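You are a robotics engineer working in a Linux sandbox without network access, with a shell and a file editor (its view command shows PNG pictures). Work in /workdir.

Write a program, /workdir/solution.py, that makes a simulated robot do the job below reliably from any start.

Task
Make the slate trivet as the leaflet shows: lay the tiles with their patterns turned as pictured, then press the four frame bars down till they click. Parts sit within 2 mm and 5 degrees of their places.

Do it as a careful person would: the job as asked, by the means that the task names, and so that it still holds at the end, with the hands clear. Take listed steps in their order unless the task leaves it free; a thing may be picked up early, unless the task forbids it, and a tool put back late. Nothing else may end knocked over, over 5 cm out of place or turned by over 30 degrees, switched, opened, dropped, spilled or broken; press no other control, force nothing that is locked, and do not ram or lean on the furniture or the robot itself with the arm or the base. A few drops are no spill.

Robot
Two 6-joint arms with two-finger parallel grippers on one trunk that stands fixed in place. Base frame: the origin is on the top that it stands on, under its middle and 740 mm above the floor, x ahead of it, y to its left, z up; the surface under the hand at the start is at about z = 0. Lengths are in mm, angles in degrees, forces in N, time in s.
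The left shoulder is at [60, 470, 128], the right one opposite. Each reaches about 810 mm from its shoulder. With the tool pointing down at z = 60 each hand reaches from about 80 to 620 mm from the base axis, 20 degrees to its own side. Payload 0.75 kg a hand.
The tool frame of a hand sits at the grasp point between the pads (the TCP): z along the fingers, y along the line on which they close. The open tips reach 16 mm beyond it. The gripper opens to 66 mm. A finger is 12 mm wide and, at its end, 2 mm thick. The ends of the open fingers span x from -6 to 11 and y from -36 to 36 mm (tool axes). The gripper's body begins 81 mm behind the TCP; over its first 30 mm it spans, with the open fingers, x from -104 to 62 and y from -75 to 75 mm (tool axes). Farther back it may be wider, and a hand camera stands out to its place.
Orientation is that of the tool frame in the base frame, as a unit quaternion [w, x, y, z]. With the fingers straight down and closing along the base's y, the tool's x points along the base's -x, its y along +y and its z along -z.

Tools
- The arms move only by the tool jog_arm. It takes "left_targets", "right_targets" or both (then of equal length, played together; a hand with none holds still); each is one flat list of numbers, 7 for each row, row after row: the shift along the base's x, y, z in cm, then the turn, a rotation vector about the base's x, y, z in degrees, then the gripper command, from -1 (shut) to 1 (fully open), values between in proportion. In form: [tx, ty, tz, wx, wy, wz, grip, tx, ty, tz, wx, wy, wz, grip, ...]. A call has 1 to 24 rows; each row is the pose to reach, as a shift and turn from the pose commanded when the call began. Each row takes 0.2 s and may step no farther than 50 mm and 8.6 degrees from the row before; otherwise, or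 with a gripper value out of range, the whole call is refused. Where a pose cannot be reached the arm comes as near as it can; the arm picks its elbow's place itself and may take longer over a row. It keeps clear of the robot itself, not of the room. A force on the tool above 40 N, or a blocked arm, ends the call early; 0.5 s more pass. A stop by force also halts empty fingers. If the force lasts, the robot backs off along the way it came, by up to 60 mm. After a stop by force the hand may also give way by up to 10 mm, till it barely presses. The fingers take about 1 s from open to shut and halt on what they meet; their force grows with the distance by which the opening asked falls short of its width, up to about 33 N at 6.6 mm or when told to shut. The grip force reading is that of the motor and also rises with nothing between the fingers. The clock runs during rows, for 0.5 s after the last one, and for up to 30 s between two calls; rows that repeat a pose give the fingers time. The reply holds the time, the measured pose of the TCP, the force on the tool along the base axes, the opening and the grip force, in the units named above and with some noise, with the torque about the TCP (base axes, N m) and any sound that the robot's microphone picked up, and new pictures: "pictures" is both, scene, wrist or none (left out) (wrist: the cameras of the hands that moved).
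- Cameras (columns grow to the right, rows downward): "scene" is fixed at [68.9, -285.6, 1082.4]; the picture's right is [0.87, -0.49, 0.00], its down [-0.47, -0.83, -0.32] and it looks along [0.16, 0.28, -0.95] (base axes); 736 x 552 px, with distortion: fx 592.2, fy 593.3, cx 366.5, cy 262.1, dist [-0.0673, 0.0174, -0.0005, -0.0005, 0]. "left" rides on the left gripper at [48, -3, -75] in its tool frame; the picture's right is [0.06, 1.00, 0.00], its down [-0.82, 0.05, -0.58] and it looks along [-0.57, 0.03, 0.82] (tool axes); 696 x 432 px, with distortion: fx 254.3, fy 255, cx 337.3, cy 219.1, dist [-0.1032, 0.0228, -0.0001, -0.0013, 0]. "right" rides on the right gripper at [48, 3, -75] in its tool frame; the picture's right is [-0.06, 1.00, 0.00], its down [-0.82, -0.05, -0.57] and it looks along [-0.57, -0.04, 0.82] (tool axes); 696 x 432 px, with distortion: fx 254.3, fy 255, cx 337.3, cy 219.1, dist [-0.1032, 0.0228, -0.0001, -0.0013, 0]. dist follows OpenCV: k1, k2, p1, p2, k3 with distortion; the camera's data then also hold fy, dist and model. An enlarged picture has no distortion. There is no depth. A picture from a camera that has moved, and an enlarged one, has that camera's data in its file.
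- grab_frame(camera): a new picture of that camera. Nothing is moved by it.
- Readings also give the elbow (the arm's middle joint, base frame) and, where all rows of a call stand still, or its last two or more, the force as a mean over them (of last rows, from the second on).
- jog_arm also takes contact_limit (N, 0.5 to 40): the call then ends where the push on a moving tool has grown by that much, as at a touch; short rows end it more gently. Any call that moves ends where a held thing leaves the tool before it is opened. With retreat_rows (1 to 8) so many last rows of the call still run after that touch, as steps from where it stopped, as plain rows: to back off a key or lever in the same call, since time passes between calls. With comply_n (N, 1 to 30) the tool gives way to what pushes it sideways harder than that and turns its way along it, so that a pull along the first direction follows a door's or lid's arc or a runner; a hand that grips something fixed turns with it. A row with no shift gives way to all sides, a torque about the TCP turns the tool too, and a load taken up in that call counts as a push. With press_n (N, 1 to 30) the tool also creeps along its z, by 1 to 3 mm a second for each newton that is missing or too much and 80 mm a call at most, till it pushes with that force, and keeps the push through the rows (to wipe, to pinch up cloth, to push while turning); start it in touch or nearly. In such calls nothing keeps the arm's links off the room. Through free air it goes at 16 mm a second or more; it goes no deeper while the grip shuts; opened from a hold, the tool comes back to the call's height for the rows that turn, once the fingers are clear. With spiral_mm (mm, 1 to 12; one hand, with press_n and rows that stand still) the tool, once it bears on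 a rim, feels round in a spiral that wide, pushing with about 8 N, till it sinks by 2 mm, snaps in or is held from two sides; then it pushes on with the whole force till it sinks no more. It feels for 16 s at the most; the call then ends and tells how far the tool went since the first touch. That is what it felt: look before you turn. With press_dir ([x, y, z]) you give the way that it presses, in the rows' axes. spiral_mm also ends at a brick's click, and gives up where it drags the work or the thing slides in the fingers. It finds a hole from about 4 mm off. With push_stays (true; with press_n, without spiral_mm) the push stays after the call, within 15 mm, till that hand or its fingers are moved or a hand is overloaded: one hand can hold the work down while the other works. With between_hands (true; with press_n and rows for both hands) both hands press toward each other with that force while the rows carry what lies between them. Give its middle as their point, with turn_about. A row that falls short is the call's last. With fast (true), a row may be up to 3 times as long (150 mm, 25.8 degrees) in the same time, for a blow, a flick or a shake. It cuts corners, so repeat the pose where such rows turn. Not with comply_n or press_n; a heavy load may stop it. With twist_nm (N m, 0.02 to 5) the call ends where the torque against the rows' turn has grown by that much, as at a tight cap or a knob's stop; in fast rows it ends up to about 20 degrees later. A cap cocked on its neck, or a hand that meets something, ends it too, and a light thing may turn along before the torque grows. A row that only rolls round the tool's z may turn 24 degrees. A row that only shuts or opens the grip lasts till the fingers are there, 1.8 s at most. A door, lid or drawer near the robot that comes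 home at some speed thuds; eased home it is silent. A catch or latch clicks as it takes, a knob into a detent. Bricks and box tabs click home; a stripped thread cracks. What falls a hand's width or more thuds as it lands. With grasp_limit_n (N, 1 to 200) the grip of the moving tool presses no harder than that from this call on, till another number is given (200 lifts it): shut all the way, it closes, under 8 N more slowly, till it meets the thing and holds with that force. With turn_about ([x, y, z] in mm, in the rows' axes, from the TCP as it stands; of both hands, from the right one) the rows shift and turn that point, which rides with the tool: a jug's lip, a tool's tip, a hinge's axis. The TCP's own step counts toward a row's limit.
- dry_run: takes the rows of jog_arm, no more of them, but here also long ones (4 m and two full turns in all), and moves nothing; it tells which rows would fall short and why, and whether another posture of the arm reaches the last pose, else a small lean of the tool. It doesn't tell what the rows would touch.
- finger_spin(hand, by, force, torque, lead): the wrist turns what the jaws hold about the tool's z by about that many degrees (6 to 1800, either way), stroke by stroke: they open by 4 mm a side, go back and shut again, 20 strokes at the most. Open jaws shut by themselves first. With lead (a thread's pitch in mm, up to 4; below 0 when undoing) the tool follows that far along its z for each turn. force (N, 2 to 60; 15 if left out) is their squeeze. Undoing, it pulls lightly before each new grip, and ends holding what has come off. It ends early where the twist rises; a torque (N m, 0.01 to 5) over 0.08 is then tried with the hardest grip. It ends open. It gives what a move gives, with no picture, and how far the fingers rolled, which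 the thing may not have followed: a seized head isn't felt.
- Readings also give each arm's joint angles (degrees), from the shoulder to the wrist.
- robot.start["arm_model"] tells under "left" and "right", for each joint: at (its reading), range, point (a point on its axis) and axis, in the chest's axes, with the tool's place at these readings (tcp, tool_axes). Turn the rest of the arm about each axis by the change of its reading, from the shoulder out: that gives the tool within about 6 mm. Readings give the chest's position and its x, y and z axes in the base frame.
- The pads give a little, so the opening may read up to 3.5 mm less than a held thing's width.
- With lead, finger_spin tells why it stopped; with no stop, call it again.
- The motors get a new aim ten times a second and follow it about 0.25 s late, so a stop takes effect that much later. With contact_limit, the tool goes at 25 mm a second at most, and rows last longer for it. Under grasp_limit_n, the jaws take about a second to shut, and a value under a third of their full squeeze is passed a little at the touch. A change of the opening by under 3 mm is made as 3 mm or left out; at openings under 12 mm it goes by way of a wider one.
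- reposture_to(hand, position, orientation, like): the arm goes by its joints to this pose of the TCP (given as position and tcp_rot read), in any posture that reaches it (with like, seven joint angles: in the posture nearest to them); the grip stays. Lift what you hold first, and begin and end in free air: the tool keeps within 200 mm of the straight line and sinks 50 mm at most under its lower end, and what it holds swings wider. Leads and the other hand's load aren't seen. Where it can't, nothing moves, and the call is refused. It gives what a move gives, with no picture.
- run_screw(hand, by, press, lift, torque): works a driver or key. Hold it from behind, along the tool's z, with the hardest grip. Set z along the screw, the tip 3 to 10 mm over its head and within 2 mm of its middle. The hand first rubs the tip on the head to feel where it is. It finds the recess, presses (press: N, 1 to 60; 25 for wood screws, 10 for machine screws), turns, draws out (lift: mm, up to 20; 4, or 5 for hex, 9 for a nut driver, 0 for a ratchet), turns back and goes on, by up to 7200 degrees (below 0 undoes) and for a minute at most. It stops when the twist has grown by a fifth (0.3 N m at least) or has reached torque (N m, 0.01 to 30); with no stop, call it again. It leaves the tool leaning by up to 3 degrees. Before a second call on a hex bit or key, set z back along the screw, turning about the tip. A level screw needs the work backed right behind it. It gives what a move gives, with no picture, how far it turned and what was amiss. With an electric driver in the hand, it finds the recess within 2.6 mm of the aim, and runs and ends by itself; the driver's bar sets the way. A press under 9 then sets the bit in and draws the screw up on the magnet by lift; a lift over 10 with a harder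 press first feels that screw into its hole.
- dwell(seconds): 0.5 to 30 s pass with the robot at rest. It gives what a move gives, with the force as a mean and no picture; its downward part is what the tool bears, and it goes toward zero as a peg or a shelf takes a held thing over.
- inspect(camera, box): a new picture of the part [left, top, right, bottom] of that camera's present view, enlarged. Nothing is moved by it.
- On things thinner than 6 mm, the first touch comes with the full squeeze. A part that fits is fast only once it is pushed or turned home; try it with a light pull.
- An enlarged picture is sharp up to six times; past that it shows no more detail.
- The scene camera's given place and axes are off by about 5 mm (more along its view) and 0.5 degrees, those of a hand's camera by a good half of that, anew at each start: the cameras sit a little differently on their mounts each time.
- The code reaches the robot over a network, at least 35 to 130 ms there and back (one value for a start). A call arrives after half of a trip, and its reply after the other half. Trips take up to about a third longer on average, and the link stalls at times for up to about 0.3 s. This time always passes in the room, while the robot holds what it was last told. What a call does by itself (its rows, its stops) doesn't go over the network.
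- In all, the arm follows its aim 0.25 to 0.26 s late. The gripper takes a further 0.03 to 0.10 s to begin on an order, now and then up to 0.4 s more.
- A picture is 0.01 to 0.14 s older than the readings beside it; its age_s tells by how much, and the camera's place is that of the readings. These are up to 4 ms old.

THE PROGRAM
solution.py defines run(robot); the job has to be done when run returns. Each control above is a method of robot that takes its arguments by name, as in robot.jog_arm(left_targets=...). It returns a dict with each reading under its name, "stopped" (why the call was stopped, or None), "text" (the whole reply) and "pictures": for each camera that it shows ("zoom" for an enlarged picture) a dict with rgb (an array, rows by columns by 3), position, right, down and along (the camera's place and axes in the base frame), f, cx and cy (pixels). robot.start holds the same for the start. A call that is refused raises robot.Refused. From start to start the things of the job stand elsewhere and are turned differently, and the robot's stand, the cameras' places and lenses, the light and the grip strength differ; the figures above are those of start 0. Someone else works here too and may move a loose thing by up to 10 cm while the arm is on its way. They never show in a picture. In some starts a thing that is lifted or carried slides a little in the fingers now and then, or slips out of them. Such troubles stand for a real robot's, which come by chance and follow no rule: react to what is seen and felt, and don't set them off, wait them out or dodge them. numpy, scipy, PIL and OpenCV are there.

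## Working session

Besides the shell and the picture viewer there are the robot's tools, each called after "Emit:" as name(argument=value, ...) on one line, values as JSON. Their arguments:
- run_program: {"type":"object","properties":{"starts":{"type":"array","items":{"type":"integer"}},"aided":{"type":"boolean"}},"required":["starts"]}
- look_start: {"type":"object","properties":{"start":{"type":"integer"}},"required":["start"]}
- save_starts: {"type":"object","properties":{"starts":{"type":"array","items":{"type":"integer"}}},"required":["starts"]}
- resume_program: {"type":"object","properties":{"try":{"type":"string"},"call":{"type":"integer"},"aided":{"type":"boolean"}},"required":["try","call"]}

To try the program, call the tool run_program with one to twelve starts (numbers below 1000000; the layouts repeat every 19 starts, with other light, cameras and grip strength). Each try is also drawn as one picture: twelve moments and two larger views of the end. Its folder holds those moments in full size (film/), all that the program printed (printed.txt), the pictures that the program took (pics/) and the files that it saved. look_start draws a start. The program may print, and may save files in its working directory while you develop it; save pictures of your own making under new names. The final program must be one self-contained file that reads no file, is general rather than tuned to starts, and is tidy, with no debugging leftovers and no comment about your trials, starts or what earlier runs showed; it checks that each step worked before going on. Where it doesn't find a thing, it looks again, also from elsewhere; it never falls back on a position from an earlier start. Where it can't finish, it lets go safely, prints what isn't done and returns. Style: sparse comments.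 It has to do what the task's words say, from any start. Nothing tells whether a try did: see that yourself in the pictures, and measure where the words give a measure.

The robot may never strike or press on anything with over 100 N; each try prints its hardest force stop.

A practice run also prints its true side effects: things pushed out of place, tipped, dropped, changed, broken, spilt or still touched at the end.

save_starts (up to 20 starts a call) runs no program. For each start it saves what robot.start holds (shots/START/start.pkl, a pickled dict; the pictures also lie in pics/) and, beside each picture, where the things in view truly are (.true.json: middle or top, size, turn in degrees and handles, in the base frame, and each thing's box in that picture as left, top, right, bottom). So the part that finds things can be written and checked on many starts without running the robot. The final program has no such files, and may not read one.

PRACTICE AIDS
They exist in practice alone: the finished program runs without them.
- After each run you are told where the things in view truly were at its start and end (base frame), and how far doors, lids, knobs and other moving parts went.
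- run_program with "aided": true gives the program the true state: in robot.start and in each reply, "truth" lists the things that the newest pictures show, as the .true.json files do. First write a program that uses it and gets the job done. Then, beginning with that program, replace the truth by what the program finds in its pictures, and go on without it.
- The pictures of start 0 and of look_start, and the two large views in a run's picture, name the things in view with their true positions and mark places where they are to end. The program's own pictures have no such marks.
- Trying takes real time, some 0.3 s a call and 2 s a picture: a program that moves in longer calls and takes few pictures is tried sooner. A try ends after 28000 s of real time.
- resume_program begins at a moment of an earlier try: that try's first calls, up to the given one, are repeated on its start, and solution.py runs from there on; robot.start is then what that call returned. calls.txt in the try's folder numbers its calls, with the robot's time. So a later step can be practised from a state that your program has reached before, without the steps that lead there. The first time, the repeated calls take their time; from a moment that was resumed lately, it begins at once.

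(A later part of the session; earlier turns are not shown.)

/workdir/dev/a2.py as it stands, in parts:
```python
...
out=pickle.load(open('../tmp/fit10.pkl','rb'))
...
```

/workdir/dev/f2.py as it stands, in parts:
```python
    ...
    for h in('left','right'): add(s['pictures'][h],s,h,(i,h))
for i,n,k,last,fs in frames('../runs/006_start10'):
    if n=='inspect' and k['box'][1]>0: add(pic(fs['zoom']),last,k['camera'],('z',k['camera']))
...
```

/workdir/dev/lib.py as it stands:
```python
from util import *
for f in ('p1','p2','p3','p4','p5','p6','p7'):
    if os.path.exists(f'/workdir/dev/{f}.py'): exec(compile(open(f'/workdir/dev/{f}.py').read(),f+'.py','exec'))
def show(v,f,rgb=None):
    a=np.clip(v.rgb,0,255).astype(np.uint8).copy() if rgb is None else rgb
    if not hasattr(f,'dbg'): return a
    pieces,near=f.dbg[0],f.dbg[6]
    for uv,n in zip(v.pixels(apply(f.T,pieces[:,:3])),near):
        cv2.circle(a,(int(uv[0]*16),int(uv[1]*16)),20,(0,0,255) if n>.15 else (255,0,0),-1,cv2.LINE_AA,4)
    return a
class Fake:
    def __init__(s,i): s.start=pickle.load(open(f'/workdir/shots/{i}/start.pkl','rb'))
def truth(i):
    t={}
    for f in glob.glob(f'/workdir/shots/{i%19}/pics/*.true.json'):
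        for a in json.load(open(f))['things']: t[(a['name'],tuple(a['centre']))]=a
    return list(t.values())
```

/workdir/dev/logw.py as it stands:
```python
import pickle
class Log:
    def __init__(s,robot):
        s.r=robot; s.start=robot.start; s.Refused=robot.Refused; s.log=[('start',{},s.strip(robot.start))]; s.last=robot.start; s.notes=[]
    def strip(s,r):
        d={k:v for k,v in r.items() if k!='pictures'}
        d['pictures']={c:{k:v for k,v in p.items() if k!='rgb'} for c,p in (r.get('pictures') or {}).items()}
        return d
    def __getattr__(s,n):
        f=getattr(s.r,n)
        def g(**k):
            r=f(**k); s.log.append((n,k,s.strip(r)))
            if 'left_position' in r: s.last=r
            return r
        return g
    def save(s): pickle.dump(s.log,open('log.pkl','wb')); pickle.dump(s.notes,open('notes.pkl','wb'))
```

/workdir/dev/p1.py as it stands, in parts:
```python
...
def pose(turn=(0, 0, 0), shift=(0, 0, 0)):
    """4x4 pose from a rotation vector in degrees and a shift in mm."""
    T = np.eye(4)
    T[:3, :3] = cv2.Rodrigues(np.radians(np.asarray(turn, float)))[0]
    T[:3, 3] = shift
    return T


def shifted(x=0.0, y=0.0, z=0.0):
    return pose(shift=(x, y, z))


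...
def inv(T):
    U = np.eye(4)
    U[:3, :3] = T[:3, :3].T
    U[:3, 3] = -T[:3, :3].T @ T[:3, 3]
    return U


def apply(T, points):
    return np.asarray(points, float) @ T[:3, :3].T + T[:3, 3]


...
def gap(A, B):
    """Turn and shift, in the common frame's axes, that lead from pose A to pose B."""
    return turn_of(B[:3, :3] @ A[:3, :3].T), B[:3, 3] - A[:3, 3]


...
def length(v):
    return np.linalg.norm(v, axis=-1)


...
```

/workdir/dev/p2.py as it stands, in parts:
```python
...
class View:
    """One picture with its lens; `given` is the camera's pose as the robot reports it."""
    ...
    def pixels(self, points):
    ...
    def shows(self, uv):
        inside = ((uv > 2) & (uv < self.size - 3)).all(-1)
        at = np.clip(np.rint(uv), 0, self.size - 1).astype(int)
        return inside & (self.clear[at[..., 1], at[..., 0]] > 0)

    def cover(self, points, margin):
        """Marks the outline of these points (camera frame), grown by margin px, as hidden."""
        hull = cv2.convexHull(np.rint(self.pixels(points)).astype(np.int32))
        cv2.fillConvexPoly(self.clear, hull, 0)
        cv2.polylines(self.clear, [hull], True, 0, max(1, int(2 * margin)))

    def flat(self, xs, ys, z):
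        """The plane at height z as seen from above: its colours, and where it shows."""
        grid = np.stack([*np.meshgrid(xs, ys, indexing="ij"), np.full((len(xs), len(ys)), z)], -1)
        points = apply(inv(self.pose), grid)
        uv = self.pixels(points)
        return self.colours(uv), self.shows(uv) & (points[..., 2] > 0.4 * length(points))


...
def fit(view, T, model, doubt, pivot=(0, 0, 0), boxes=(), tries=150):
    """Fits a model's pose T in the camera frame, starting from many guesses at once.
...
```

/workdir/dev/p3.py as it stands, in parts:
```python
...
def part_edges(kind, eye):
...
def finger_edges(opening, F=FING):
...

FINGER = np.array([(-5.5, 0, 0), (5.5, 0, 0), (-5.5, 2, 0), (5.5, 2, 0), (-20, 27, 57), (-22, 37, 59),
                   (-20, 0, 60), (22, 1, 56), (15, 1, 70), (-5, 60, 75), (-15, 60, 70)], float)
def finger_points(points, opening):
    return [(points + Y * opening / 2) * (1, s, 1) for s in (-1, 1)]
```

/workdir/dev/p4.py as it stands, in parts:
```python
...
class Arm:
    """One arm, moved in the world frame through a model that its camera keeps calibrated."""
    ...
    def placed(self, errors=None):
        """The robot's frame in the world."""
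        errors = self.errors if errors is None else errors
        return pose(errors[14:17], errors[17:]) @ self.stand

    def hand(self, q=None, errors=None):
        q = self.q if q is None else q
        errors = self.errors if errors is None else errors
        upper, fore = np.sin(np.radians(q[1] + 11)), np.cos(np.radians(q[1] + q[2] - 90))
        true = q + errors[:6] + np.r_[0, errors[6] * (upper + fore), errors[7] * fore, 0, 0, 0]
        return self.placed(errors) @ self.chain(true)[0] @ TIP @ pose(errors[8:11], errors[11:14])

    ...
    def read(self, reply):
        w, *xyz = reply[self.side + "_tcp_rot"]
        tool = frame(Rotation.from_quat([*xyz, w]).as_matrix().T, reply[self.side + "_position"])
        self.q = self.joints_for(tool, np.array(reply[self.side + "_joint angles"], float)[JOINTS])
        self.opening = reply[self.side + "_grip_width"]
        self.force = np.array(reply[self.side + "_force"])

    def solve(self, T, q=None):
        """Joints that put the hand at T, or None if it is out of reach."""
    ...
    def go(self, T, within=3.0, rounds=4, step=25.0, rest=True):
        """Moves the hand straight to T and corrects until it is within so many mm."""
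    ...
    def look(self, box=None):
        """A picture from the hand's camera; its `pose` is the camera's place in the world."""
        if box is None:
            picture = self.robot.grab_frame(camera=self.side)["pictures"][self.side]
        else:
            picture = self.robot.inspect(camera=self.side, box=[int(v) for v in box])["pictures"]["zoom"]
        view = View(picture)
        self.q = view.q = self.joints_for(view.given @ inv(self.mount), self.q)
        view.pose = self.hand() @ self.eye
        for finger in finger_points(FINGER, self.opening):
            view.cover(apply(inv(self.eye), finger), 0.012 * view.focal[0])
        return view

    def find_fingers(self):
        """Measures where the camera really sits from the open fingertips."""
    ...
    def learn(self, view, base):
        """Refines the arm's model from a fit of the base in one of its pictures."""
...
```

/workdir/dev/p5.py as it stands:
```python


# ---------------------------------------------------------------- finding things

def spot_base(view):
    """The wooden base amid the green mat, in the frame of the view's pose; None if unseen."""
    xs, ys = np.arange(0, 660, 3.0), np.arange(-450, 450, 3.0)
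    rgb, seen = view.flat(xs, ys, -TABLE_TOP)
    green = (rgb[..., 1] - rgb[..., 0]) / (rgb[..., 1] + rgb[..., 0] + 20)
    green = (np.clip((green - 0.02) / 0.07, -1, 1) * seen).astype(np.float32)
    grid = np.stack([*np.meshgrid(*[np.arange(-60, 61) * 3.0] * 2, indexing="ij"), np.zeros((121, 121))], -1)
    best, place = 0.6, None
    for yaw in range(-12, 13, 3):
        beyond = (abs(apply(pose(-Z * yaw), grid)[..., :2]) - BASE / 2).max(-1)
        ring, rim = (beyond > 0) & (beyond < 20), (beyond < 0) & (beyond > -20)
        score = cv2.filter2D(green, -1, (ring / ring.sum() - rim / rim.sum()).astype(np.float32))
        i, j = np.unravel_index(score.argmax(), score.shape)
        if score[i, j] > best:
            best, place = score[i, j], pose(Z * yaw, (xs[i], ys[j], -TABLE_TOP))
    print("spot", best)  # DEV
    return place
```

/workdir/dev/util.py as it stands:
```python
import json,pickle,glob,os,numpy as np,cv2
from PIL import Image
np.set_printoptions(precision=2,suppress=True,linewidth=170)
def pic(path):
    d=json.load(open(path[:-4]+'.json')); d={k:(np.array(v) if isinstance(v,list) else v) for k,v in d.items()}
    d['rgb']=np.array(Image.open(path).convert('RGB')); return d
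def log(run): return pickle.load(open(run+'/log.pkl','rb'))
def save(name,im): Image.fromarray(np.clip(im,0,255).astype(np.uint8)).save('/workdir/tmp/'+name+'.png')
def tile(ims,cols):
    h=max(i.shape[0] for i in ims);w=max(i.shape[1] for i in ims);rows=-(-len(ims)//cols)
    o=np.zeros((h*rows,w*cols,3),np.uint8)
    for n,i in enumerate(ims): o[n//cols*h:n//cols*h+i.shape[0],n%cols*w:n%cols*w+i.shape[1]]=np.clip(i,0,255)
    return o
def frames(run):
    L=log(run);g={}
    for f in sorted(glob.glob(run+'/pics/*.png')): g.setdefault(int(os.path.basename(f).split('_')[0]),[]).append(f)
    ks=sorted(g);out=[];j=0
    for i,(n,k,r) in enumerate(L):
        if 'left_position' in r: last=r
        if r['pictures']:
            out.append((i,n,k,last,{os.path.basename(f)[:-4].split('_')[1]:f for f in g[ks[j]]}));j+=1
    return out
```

View /workdir/tmp/a.png

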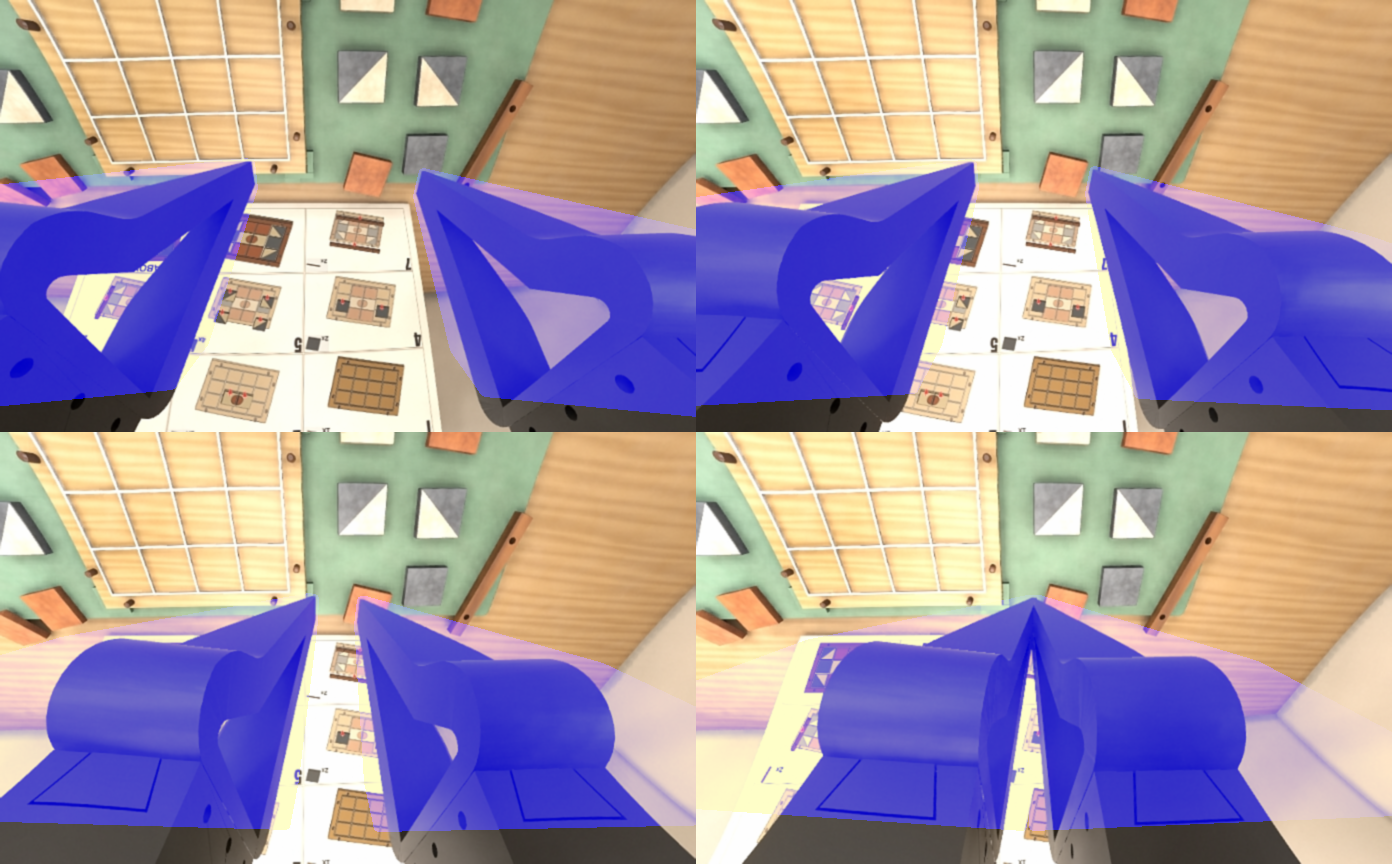

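```bash
cd /workdir/dev; python3 - <<'E'
s=open('p3.py').read()
i=s.index('FINGER = ')
s=s[:i]+'''BLADE = np.array([(-5.5, 0, 0), (5.5, 0, 0), (-5.5, 2, 0), (5.5, 2, 0),
                  (-19, 26, 57), (-19, 4, 57), (22, 3.5, 56), (22, 26, 56)], float)
KNUCKLE = np.array([(-20, 6, 58), (-21, 38, 59), (-8, 60, 76), (22, 3.5, 56), (18, 4, 85), (18, 60, 85)], float)


def finger_shapes(opening):
    return [(shape + Y * opening / 2) * (1, s, 1) for shape in (BLADE, KNUCKLE) for s in (-1, 1)]
'''
open('p3.py','w').write(s)
s=open('p4.py').read()
s=s.replace('finger_points(FINGER, self.opening)','finger_shapes(self.opening)');open('p4.py','w').write(s)
s=open('p5.py').read()
s=s.replace('    print("spot", best)  # DEV\n','');open('p5.py','w').write(s)
E
cat > wrap.py <<'E'

np.set_printoptions(precision=2,suppress=True,linewidth=170)
_look=Arm.look
def _look2(self,*a,**k):
    v=_look(self,*a,**k);rb=self.robot;v.index=len(rb.log)-1
    rb.notes.append(dict(index=v.index,side=self.side,pose=v.pose.copy(),eye=self.eye.copy(),opening=self.opening,q=v.q,tag=getattr(rb,'tag',None) if 'tag' in rb.__dict__ else None,placed=self.placed()))
    return v
Arm.look=_look2
_main=run
def run(robot):
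    global RB
    RB=rb=Log(robot)
    try: _main(rb)
    finally: rb.save()
E
cat > e3.py <<'E'
def truth_now(rb):
    t={}
    def walk(x):
        if isinstance(x,dict):
            if 'name' in x and 'centre' in x: t[(x['name'],tuple(x['centre']))]=x
            else: [walk(v) for v in x.values()]
        elif isinstance(x,(list,tuple)): [walk(v) for v in x]
    walk(rb.log[-1][2].get('truth'));return list(t.values())
def run(rb):
    arms=[Arm(rb,h) for h in('left','right')]
    B=spot_base(View(rb.start['pictures']['scene']))
    for a in arms:
        a.stand=inv(B);rb.tag='finger';f=a.find_fingers();print(a.side,f.support,a.eye[:3,3])
    park=lambda a:a.go(a.placed()@shifted(270,a.sign*430,230),10)
    for a in arms: park(a)
    for a in arms:
        s=a.sign
        for k,(p,yaw,pitch) in enumerate([((-25,50,120),0,0),((0,70,70),-90,-15),((-30,10,70),-170,0),((-30,30,60),20,15)]):
            T=pose(Z*yaw*s,(p[0],p[1]*s,p[2]))@pose(Y*pitch);a.go(T,6);rb.tag='calib'
            v=a.look((180,0,516,210));d=[3.5]*3+[10]*3 if k==0 else [1.5]*3+[4]*3
            f=fit(v,inv(v.pose),base_edges,d,pivot=a.hand()[:3,3],tries=600 if k==0 else 200)
            print(k,f.support,f.pieces,f.spread,np.r_[gap(a.hand(),inv(f.T)@inv(a.eye))]);a.learn(v,f)
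        print('errors',a.errors,a.placed()[:3,3])
        rng=np.random.default_rng(1)
        for rest in(True,False):
            E=[]
            for i in range(8):
                T=pose(Z*rng.uniform(-3,3),np.array([-20,s*50,50])+rng.uniform(-8,8,3))
                for j in range(3):
                    a.go(T,rounds=1,rest=rest);E.append(np.r_[gap(a.hand(),T)])
            E=np.array(E).reshape(-1,3,6);print('rest',rest,'rms by round\n',np.sqrt((E**2).mean(0)))
        for x,pitch in((230,25),(240,0),(340,0),(340,-22)):
            T=a.placed()@pose(Y*pitch,(x,s*240,250));a.go(T,10);rb.tag='survey'
            a.look();a.look((20,0,360,212));a.look((320,0,660,212))
        tr=[t for t in truth_now(rb) if t['centre'][1]*s>0];print(len(tr))
        tr.sort(key=lambda t:-t['tilt'])
        for t in tr[:2]+[t for t in tr[2:] if 'bar' in t['name']][:1]+tr[-1:]:
            c=apply(a.placed(),t['centre'])
            for dz,dx in((90,0),(30,0)):
                T=shifted(*(c+(dx,0,dz)))
                if a.solve(T) is None or c[0]>70: continue
                a.go(T,3);rb.tag=('hover',t);a.look((160,30,520,255))
            a.go(shifted(z=70)@a.hand(),10)
        park(a)
E
cat p1.py p2.py p3.py p4.py p5.py logw.py e3.py wrap.py > ../solution.py
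```

```text
(no output)
```

Emit:
run_program(starts=[6], aided=true)

```text
start 6: the program crashed; ended at 139 s after 110 calls; force stops 0; side effects: none; picture: runs/010_start6/film.png
truly, at the start (base frame, mm): corner tile middle [373.0, 230.0, 17.0], turned 2.0 degrees; rust tile middle [172.0, 305.0, 11.0], turned -95.0 degrees; rust tile middle [293.0, -212.0, 17.0], turned -88.0 degrees; corner tile middle [488.0, -195.0, 17.0], turned 80.0 degrees; gray tile middle [453.0, 312.0, 17.0], turned -87.0 degrees; half sun tile middle [492.0, -307.0, 17.0], turned -9.0 degrees; half sun tile middle [198.0, 89.0, 17.0], turned 142.0 degrees; gray tile middle [293.0, -130.0, 17.0], turned -93.0 degrees; corner tile middle [366.0, -163.0, 17.0], turned 11.0 degrees; rust tile middle [482.0, 246.0, 17.0], turned 91.0 degrees; rust tile middle [453.0, -130.0, 17.0], turned -91.0 degrees; corner tile middle [352.0, 306.0, 17.0], turned -117.0 degrees; long frame bar middle [242.0, 344.0, 18.0], turned 89.0 degrees; long frame bar middle [181.0, -141.0, 8.0], turned -90.0 degrees; short frame bar middle [365.0, 425.0, 16.0], turned -39.0 degrees; short frame bar middle [389.0, -382.0, 8.0], turned 133.0 degrees
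truly, at the end (base frame, mm): corner tile middle [373.0, 230.0, 17.0], turned 2.0 degrees; rust tile middle [172.0, 305.0, 11.0], turned -95.0 degrees; rust tile middle [293.0, -212.0, 17.0], turned -88.0 degrees; corner tile middle [488.0, -195.0, 17.0], turned 80.0 degrees; gray tile middle [453.0, 312.0, 17.0], turned -87.0 degrees; half sun tile middle [492.0, -307.0, 17.0], turned -9.0 degrees; half sun tile middle [198.0, 89.0, 17.0], turned 142.0 degrees; gray tile middle [293.0, -130.0, 17.0], turned -93.0 degrees; corner tile middle [366.0, -163.0, 17.0], turned 11.0 degrees; rust tile middle [482.0, 246.0, 17.0], turned 91.0 degrees; rust tile middle [453.0, -130.0, 17.0], turned -91.0 degrees; corner tile middle [352.0, 306.0, 17.0], turned -117.0 degrees; long frame bar middle [242.0, 344.0, 18.0], turned 89.0 degrees; long frame bar middle [181.0, -141.0, 8.0], turned -90.0 degrees; short frame bar middle [365.0, 425.0, 16.0], turned -39.0 degrees; short frame bar middle [389.0, -382.0, 8.0], turned 133.0 degrees
left 0.75 [-45.45  -3.69  91.65]
right 0.75 [-43.49   2.68  91.37]
0 1.0 193 [0.13 0.18 0.03 0.37 0.3  0.13] [ 1.5  -1.32 -1.7  -4.61 -1.45  1.63]
1 1.0 154 [0.11 0.08 0.04 0.15 0.13 0.08] [ 0.34 -0.01 -0.11 -0.72  2.64 -0.78]
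2 1.0 142 [0.08 0.14 0.03 0.18 0.14 0.08] [-0.4   0.09 -0.01 -1.67  0.76 -0.63]
3 1.0 108 [0.13 0.22 0.04 0.24 0.17 0.16] [-0.14  0.26 -0.01  1.26 -0.21 -0.8 ]
errors [ 0.46  0.56 -0.47 -2.    0.66 -1.05 -0.12 -0.12 -0.02  0.11 -0.04 -0.3  -1.42  1.24 -0.01  0.01 -0.01 -6.92 -2.38 -0.11] [-381.93  -50.3   -20.02]
rest True rms by round
 [[0.25 0.16 0.13 0.74 1.3  2.21]
 [0.16 0.09 0.2  0.65 0.76 1.13]
 [0.26 0.17 0.21 0.82 0.76 1.15]]
rest False rms by round
 [[0.28 0.23 0.25 0.81 0.96 2.29]
 [0.3  0.18 0.18 0.65 0.85 1.21]
 [0.1  0.26 0.17 0.79 0.92 0.99]]
8
0 1.0 198 [0.1  0.2  0.03 0.42 0.24 0.15] [  0.19   0.28   2.53 -10.4   -3.22   6.82]
1 1.0 148 [0.11 0.09 0.05 0.15 0.13 0.09] [-0.01 -0.18 -0.2   3.41 -7.9  -1.19]
Traceback (most recent call last):
  File "solution.py", line 608, in run
    try: _main(rb)
         ~~~~~^^^^
  File "solution.py", line 570, in run
    T=pose(Z*yaw*s,(p[0],p[1]*s,p[2]))@pose(Y*pitch);a.go(T,6);rb.tag='calib'
                                                     ~~~~^^^^^
  File "solution.py", line 465, in go
    raise Trouble("a pose is out of reach")
<run_path>.Trouble: a pose is out of reach
```

```bash
cd /workdir/dev; cat >> lib.py <<'E'
def views(run,want=None):
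    run=run if os.path.isdir(run) else glob.glob(f'/workdir/runs/{int(run):03d}_*')[0]
    F={f[0]:f for f in frames(run)};out=[]
    for n in pickle.load(open(run+'/notes.pkl','rb')):
        if not isinstance(n,dict) or 'index' not in n: continue
        tag=n['tag'][0] if isinstance(n['tag'],tuple) else n['tag']
        if want and tag not in want: continue
        f=F[n['index']];v=View(pic(list(f[4].values())[0]));v.pose=n['pose'];v.q=n['q'];v.n=n;v.file=list(f[4].values())[0]
        for g in finger_shapes(n['opening']): v.cover(apply(inv(n['eye']),g),0.012*v.focal[0])
        out.append(v)
    return out
def half(a,k=2): return cv2.resize(np.clip(a,0,255).astype(np.uint8),None,fx=1/k,fy=1/k,interpolation=cv2.INTER_AREA)
E
python3 - <<'E'
from lib import *
ims=[]
for v in views('10',['finger']):
    v.clear[:]=1;f=fit(v,inv(v.n['eye']),lambda e:finger_edges(66),[.3,.3,.3,3.5,3.5,3.5],tries=600);print(inv(f.T)[:3,3],f.support);ims.append(show(v,f))
V=views('10',['hover']);ims+=[v.rgb for v in V[:6]]
save('a',tile(ims,2))
V=views('10',['survey']);save('b',tile([half(v.rgb,1.5) for v in V],3))
E
```

```text
[-45.11  -4.46  92.66] 0.75
[-48.41   3.15  96.83] 0.75
```

View /workdir/tmp/a.png

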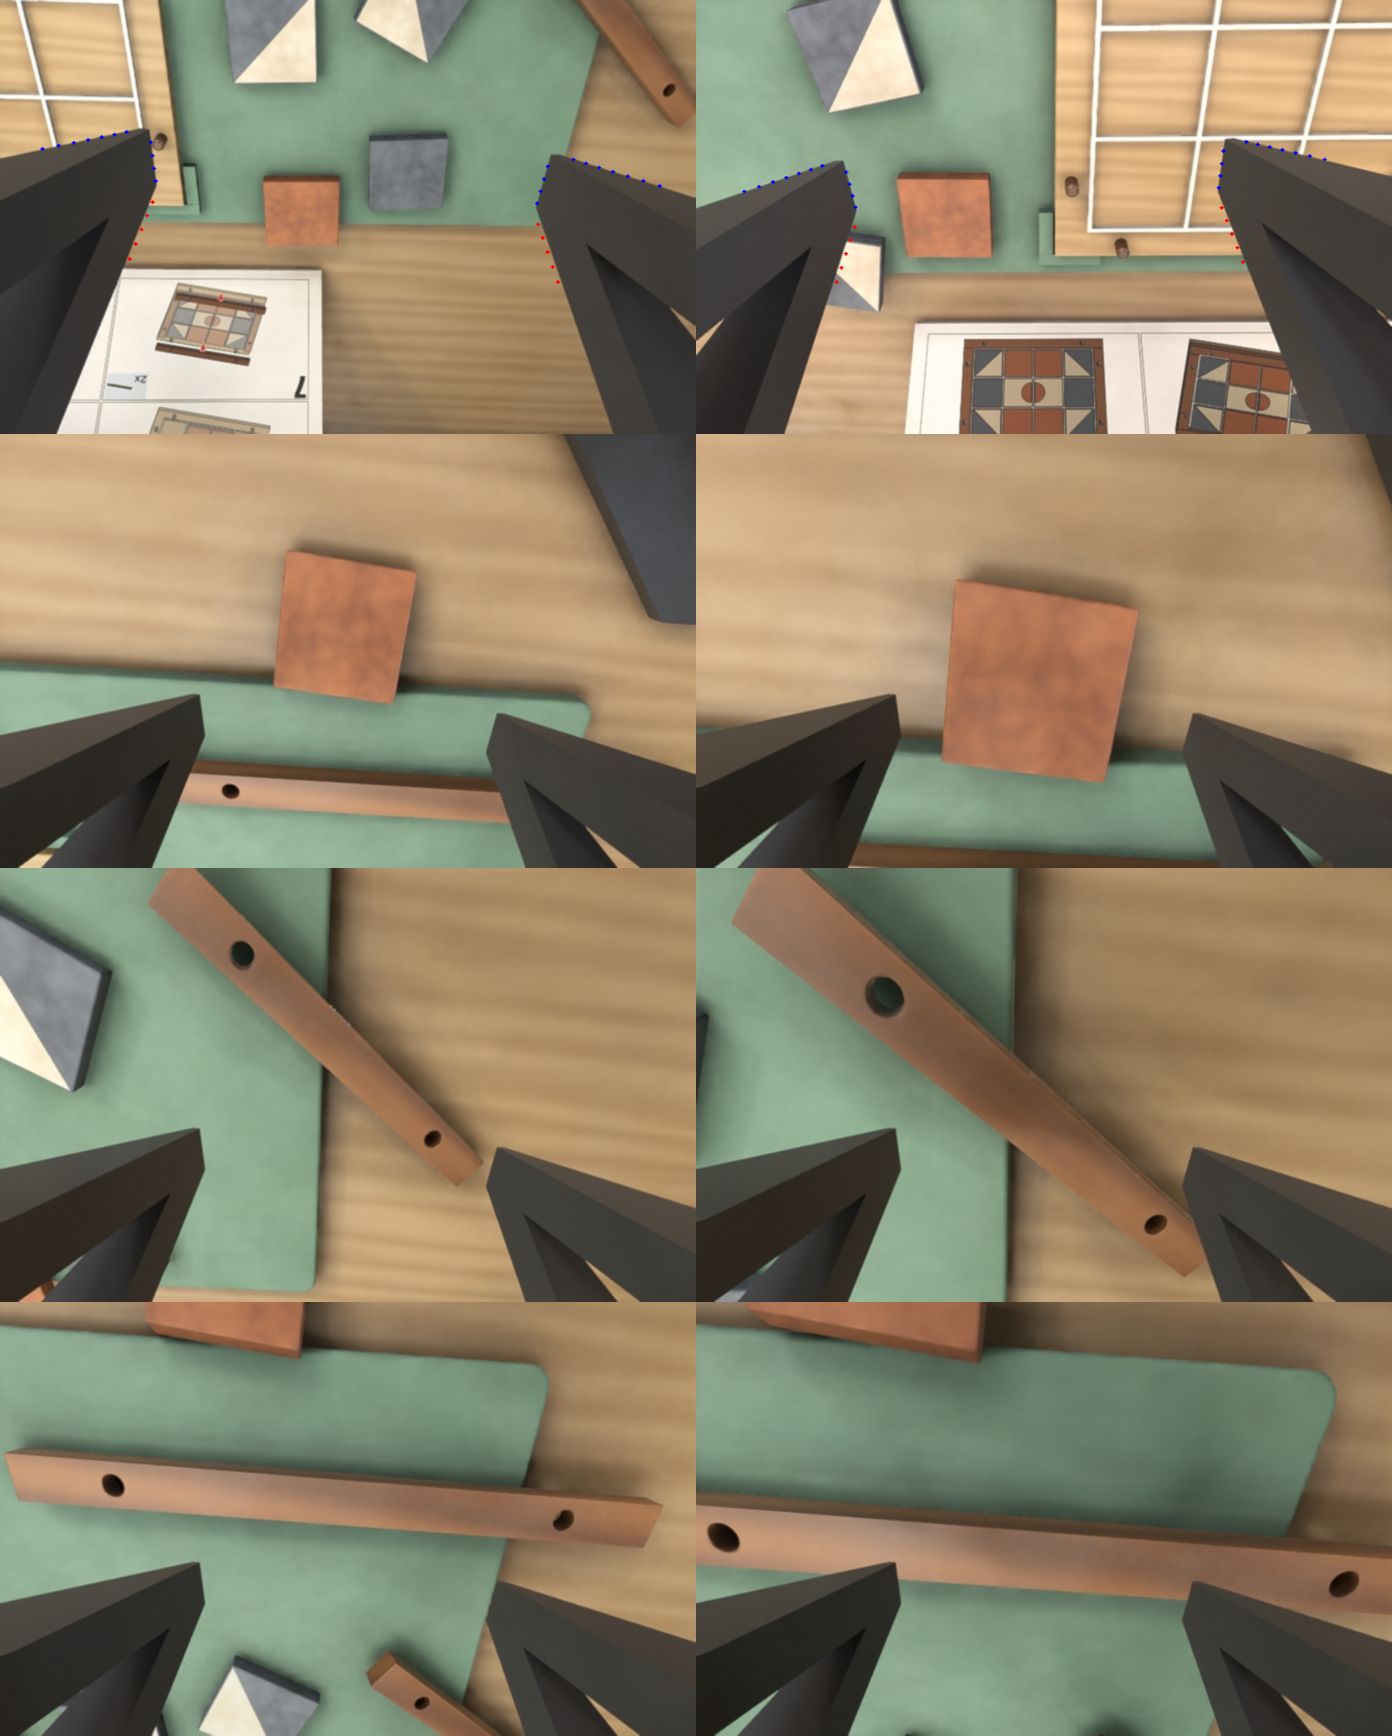

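View /workdir/tmp/b.png

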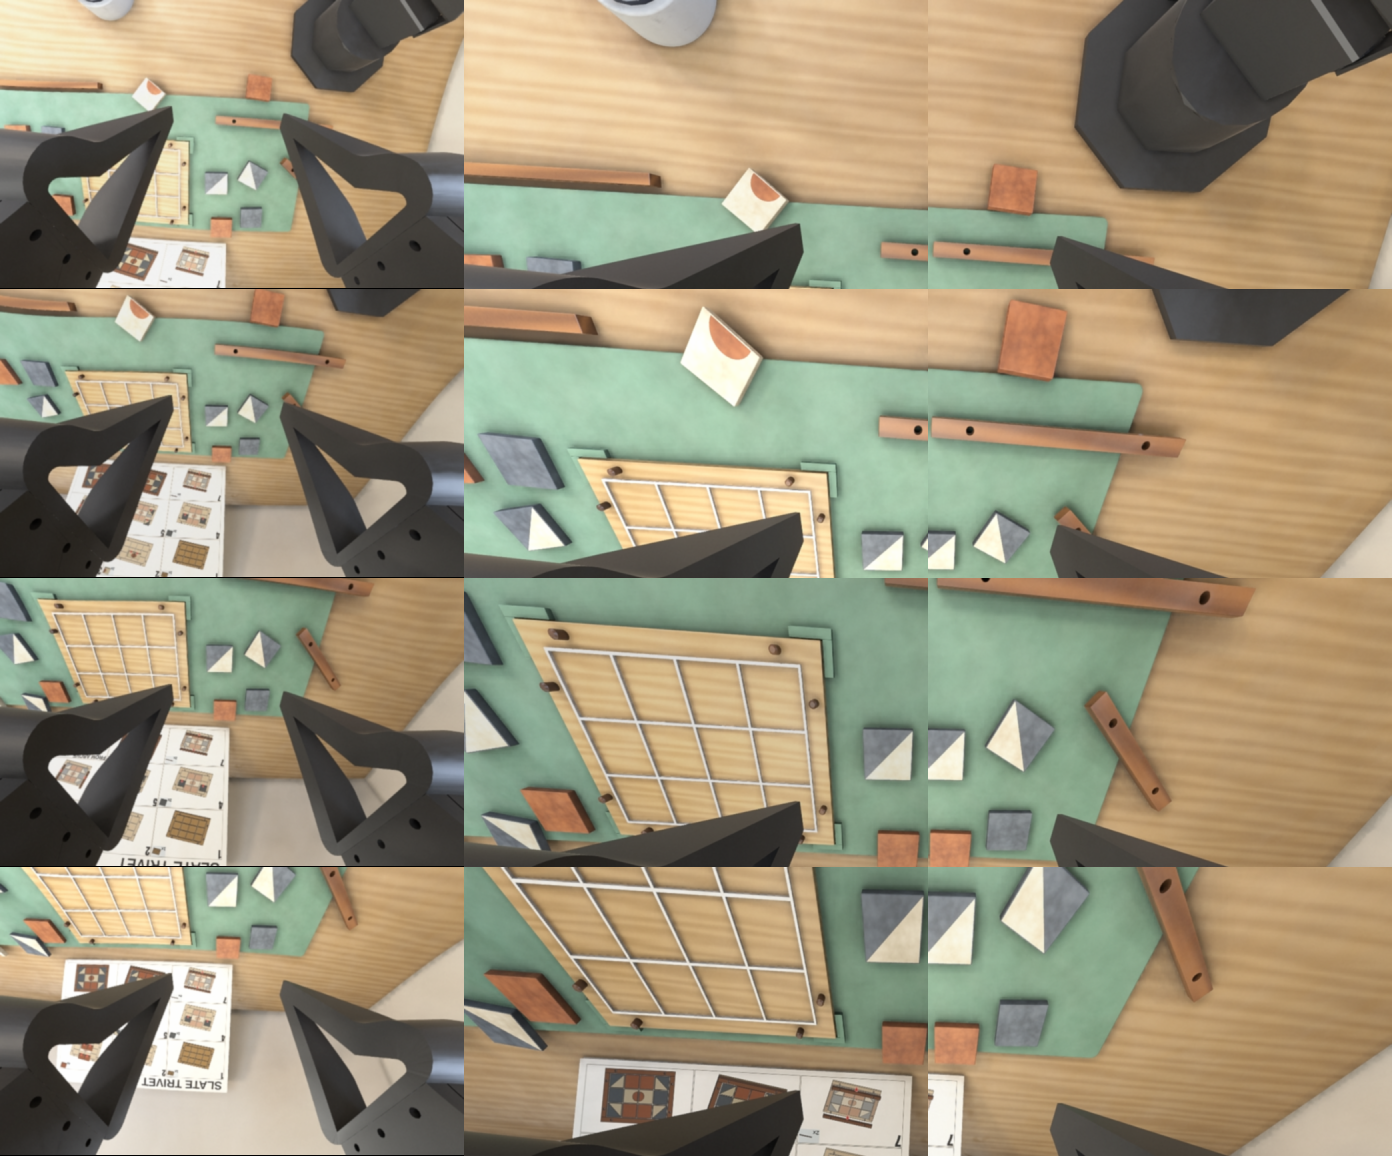

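```bash
cd /workdir/dev; cat > f3.py <<'E'
from lib import *
from scipy.optimize import least_squares
F=dict(a=5.5,t=2.0,fx=0.3,fy=0.11,ox=0.23,oy=0.4)
V=[]
def add(v,eye,w,grp):
    v.clear[:]=1;T=inv(eye);f=fit(v,T,lambda e:finger_edges(w,F),[.3,.3,.3,3.5,3.5,3.5],tries=600);V.append([v,f.T,w,T,f,grp])
for i in range(19):
    rb=Fake(i)
    for h in('left','right'): add(View(rb.start['pictures'][h]),Arm(rb,h).eye,rb.start[h+'_grip_width'],(i,h))
for v in views('10',['finger']): add(v,v.n['eye'],66,(6,v.n['side']))
for i,n,k,last,fs in frames('../runs/006_start10'):
    if n=='inspect' and k['box'][1]>0 and last[k['camera']+'_grip_width']>40: h=k['camera'];add(View(pic(fs['zoom'])),Arm(Fake(10),h).eye,last[h+'_grip_width'],(10,h))
for f in frames('../runs/009_start3')[2:3]:
    for h in('left','right'): add(View(pic(f[4][h])),Arm(Fake(3),h).eye,f[3][h+'_grip_width'],(3,h))
print([round(v[4].support,2) for v in V])
for it in range(3):
    D=[]
    for v in V:
        f=fit(v[0],v[1],lambda e:finger_edges(v[2],F),[.1,.1,.1,1.5,1.5,1.5]);v[4]=f;v[1]=f.T
        pieces,middle,normal,where,strength,miss,near=f.dbg;full=finger_edges(v[2],F);idx=length(full[None,:,:3]-pieces[:,None,:3]).argmin(1)
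        k=strength.argmax(1);r=np.arange(len(k));ok=strength[r,k]>.3;D.append((idx[ok],(middle+where[r,k][:,None]*normal)[ok],normal[ok]))
    gs=sorted({v[5] for v in V},key=str);keys=list(F)
    def one(v,dd,G,d):
        idx,tg,n=dd;P=finger_edges(v[2],G);return ((v[0].pixels(apply(v[3]@pose(d[:3],d[3:]),P[np.minimum(idx,len(P)-1),:3]))-tg)*n).sum(1)/.3
    x=np.r_[list(F.values()),np.concatenate([np.r_[0,0,0,(inv(v[3])@v[1])[:3,3]] for v in [next(v for v in V if v[5]==g) for g in gs]])]
    for _ in range(6):
        A=[];R=[]
        for v,dd in zip(V,D):
            o=6+6*gs.index(v[5]);f=lambda x:one(v,dd,dict(zip(keys,x[:6])),x[o:o+6]);r=f(x);a=np.zeros((len(r),len(x)))
            for c in [*range(6),*range(o,o+6)]: y=x.copy();y[c]+=1e-4;a[:,c]=(f(y)-r)/1e-4
            A.append(a);R.append(r)
        A=np.vstack(A);R=np.concatenate(R);w=1/(1+(R/2)**2);P=np.r_[np.zeros(6),np.tile([.3,.3,.3,10,10,10],len(gs))**-2.]
        x-=np.linalg.solve((A.T*w)@A+np.diag(P),(A.T*w)@R+P*x)
    F=dict(zip(keys,x[:6]));d=x[6:].reshape(-1,6)
    for v in V: e=d[gs.index(v[5])];v[1]=v[3]@pose(e[:3],e[3:])
    print({k:round(float(v),3) for k,v in F.items()},np.median(abs(R))*.3,d.mean(0),d.std(0),min(v[4].support for v in V),flush=True)
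print([round(v[4].support,2) for v in V]);print(d[:,3:].T)
E
python3 f3.py
```

```text
[np.float64(0.98), np.float64(1.0), np.float64(0.98), np.float64(0.9), np.float64(0.98), np.float64(1.0), np.float64(0.95), np.float64(1.0), np.float64(0.98), np.float64(1.0), np.float64(1.0), np.float64(1.0), np.float64(1.0), np.float64(1.0), np.float64(1.0), np.float64(1.0), np.float64(1.0), np.float64(1.0), np.float64(1.0), np.float64(1.0), np.float64(1.0), np.float64(1.0), np.float64(1.0), np.float64(1.0), np.float64(1.0), np.float64(1.0), np.float64(1.0), np.float64(1.0), np.float64(1.0), np.float64(1.0), np.float64(1.0), np.float64(1.0), np.float64(1.0), np.float64(1.0), np.float64(1.0), np.float64(0.95), np.float64(1.0), np.float64(1.0), np.float64(0.92), np.float64(0.92), np.float64(0.88), np.float64(0.98), np.float64(0.87), np.float64(0.92), np.float64(1.0), np.float64(1.0)]
{'a': 5.018, 't': 1.596, 'fx': 0.285, 'fy': 0.06, 'ox': 0.211, 'oy': 0.395} 0.08021362102284946 [-0.   -0.    0.03 -0.4  -0.06  0.17] [0.14 0.13 0.16 2.72 1.98 2.62] 0.868421052631579
{'a': 5.038, 't': 1.126, 'fx': 0.27, 'fy': 0.054, 'ox': 0.207, 'oy': 0.414} 0.10984905349212565 [-0.    0.01  0.02 -0.49 -0.05  0.1 ] [0.14 0.11 0.16 2.72 1.98 2.62] 0.9
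{'a': 5.034, 't': 1.089, 'fx': 0.263, 'fy': 0.051, 'ox': 0.208, 'oy': 0.415} 0.10845469575868043 [-0.    0.01  0.02 -0.49 -0.05  0.1 ] [0.14 0.11 0.16 2.71 1.98 2.62] 0.9
[np.float64(1.0), np.float64(1.0), np.float64(0.98), np.float64(0.9), np.float64(0.98), np.float64(1.0), np.float64(0.98), np.float64(1.0), np.float64(0.98), np.float64(1.0), np.float64(1.0), np.float64(0.98), np.float64(1.0), np.float64(1.0), np.float64(1.0), np.float64(1.0), np.float64(1.0), np.float64(1.0), np.float64(1.0), np.float64(1.0), np.float64(1.0), np.float64(1.0), np.float64(0.98), np.float64(1.0), np.float64(1.0), np.float64(1.0), np.float64(0.98), np.float64(1.0), np.float64(1.0), np.float64(1.0), np.float64(1.0), np.float64(1.0), np.float64(1.0), np.float64(1.0), np.float64(1.0), np.float64(0.92), np.float64(1.0), np.float64(1.0), np.float64(1.0), np.float64(1.0), np.float64(1.0), np.float64(1.0), np.float64(1.0), np.float64(1.0), np.float64(1.0), np.float64(1.0)]
[[-5.19 -1.45  0.38 -6.08 -7.3  -2.88  1.81  5.18 -1.38 -1.13  1.69 -1.28  2.39 -0.7   0.11  1.91  0.28  0.72  1.03  3.47  0.91 -0.96 -1.83  3.68  0.28 -2.6  -0.65
  -4.37 -1.63 -3.14 -1.63  3.45  0.45  1.53 -4.06  1.52  1.03 -2.37]
 [-1.03 -0.93  0.66  0.23 -2.03  0.39 -0.75  1.45 -2.22  2.8  -0.37 -1.35  0.82 -1.72 -2.4  -0.16  4.7  -2.14 -0.24  0.14  0.52 -1.66  2.75  1.88 -1.22 -4.12  2.98
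  -1.79  2.25  0.26  0.81 -0.65 -0.16  1.07 -0.62 -4.94  2.76  2.01]
 [ 1.43  2.24 -0.24  2.47  0.24  0.07 -1.82 -3.71 -2.18  3.66 -4.78  1.57 -3.22  1.99  2.84  1.12  0.12  1.76  1.38  0.82  6.08 -0.9  -1.1  -4.36  0.83 -0.87  4.27
   0.09  2.26 -0.7  -1.33 -5.84 -3.29 -0.54  1.23 -2.16 -0.21  4.54]]
```

```bash
cd /workdir/dev; python3 - <<'E'
from lib import *
V=views('10',['survey'])
xs=np.arange(-400,480,1.);ys=np.arange(-150,520,1.)
ims=[]
for v,z in((V[3],-8),(V[6],-8),(V[9],-20)):
    rgb,seen=v.flat(xs,ys,z);rgb=rgb[:560].copy();rgb[::50,::3]=(255,0,0);rgb[::3,::50]=(255,0,0);ims.append(rgb[150:])
ims.append(V[9].rgb)
save('a',tile(ims,2))
names={'corner tile':'corner','rust tile':'rust','gray tile':'gray','half sun tile':'sun','long frame bar':'long','short frame bar':'short'}
for v in views('10',['hover','survey']):
    for t in truth(6):
        if t['tilt'] or v.dist is not None: continue
        k=names[t['name']];T=pose(Z*(t['yaw']+(90 if k=='short' else 0)),np.array(t['centre'])-(375,50,20))
        uv=v.pixels(apply(inv(v.pose)@T,CORNERS*SIZES[k]))
        if not v.shows(uv).all(): continue
        f=fit(v,inv(v.pose)@T,lambda e:part_edges(k,e),[3,3,3,3,3,3]);print(v.n['index'],k,round(f.support,2),np.r_[gap(T,v.pose@f.T)],f.spread)
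E
```

```text
70 corner 1.0 [ 0.78 -0.78  0.19 -4.23 -0.2  -5.83] [1.77 1.02 0.72 0.98 0.23 1.72]
70 sun 0.97 [-0.83 -0.26 -0.26 -7.26 -0.95 -1.96] [0.89 1.   0.4  0.41 0.51 1.35]
70 gray 1.0 [-0.02 -0.12  0.22 -6.79 -2.38 -2.51] [0.68 0.42 0.54 1.59 0.51 1.41]
70 corner 1.0 [ 0.37  0.3   0.01 -6.22 -3.69 -3.11] [0.44 0.73 0.59 0.4  1.83 1.37]
71 corner 0.96 [-0.9   0.7  -0.26 -5.66  0.76 -3.52] [1.2  1.15 0.61 0.77 0.62 1.77]
71 long 0.9 [ 0.63  1.62  0.09 -6.97  0.84 -2.54] [2.01 0.64 0.11 0.23 0.3  1.19]
74 corner 1.0 [ 0.66  0.35  0.13 -6.28  0.41 -5.41] [2.28 1.37 0.53 0.38 0.21 1.42]
74 rust 1.0 [-0.17 -0.46  0.15 -6.32 -2.4  -2.46] [0.68 0.46 0.6  1.7  0.77 1.49]
75 gray 1.0 [-1.03 -0.59 -0.18 -5.61  1.01 -3.54] [1.04 1.36 0.6  0.41 0.88 1.7 ]
75 corner 1.0 [-1.28  1.75 -0.23 -6.69  1.48 -4.21] [1.94 1.24 0.49 0.44 0.2  1.44]
78 corner 1.0 [ 0.61 -0.41  0.12 -5.22  0.78 -6.04] [1.68 0.87 0.49 0.46 0.17 1.21]
78 rust 1.0 [-0.59 -0.36 -0.46 -4.47  0.72 -3.86] [0.81 1.49 0.82 0.21 1.28 1.72]
78 rust 1.0 [-0.16 -0.51 -0.01 -5.14 -2.39 -3.97] [0.57 0.46 0.53 1.67 0.9  1.37]
79 gray 1.0 [-0.82 -0.26 -0.15 -4.89  1.64 -3.73] [0.78 1.13 0.57 0.37 1.01 1.53]
79 rust 1.0 [-0.64 -0.41 -0.48 -4.67  0.77 -3.49] [0.78 1.42 0.71 0.2  1.17 1.56]
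94 long 0.93 [ 1.16  0.47  0.35 -6.8  -0.21 -1.29] [0.61 0.34 0.09 0.29 0.09 0.24]
99 long 0.94 [ 1.13  0.42  0.34 -6.83 -0.34 -1.29] [0.61 0.35 0.09 0.29 0.09 0.24]
```

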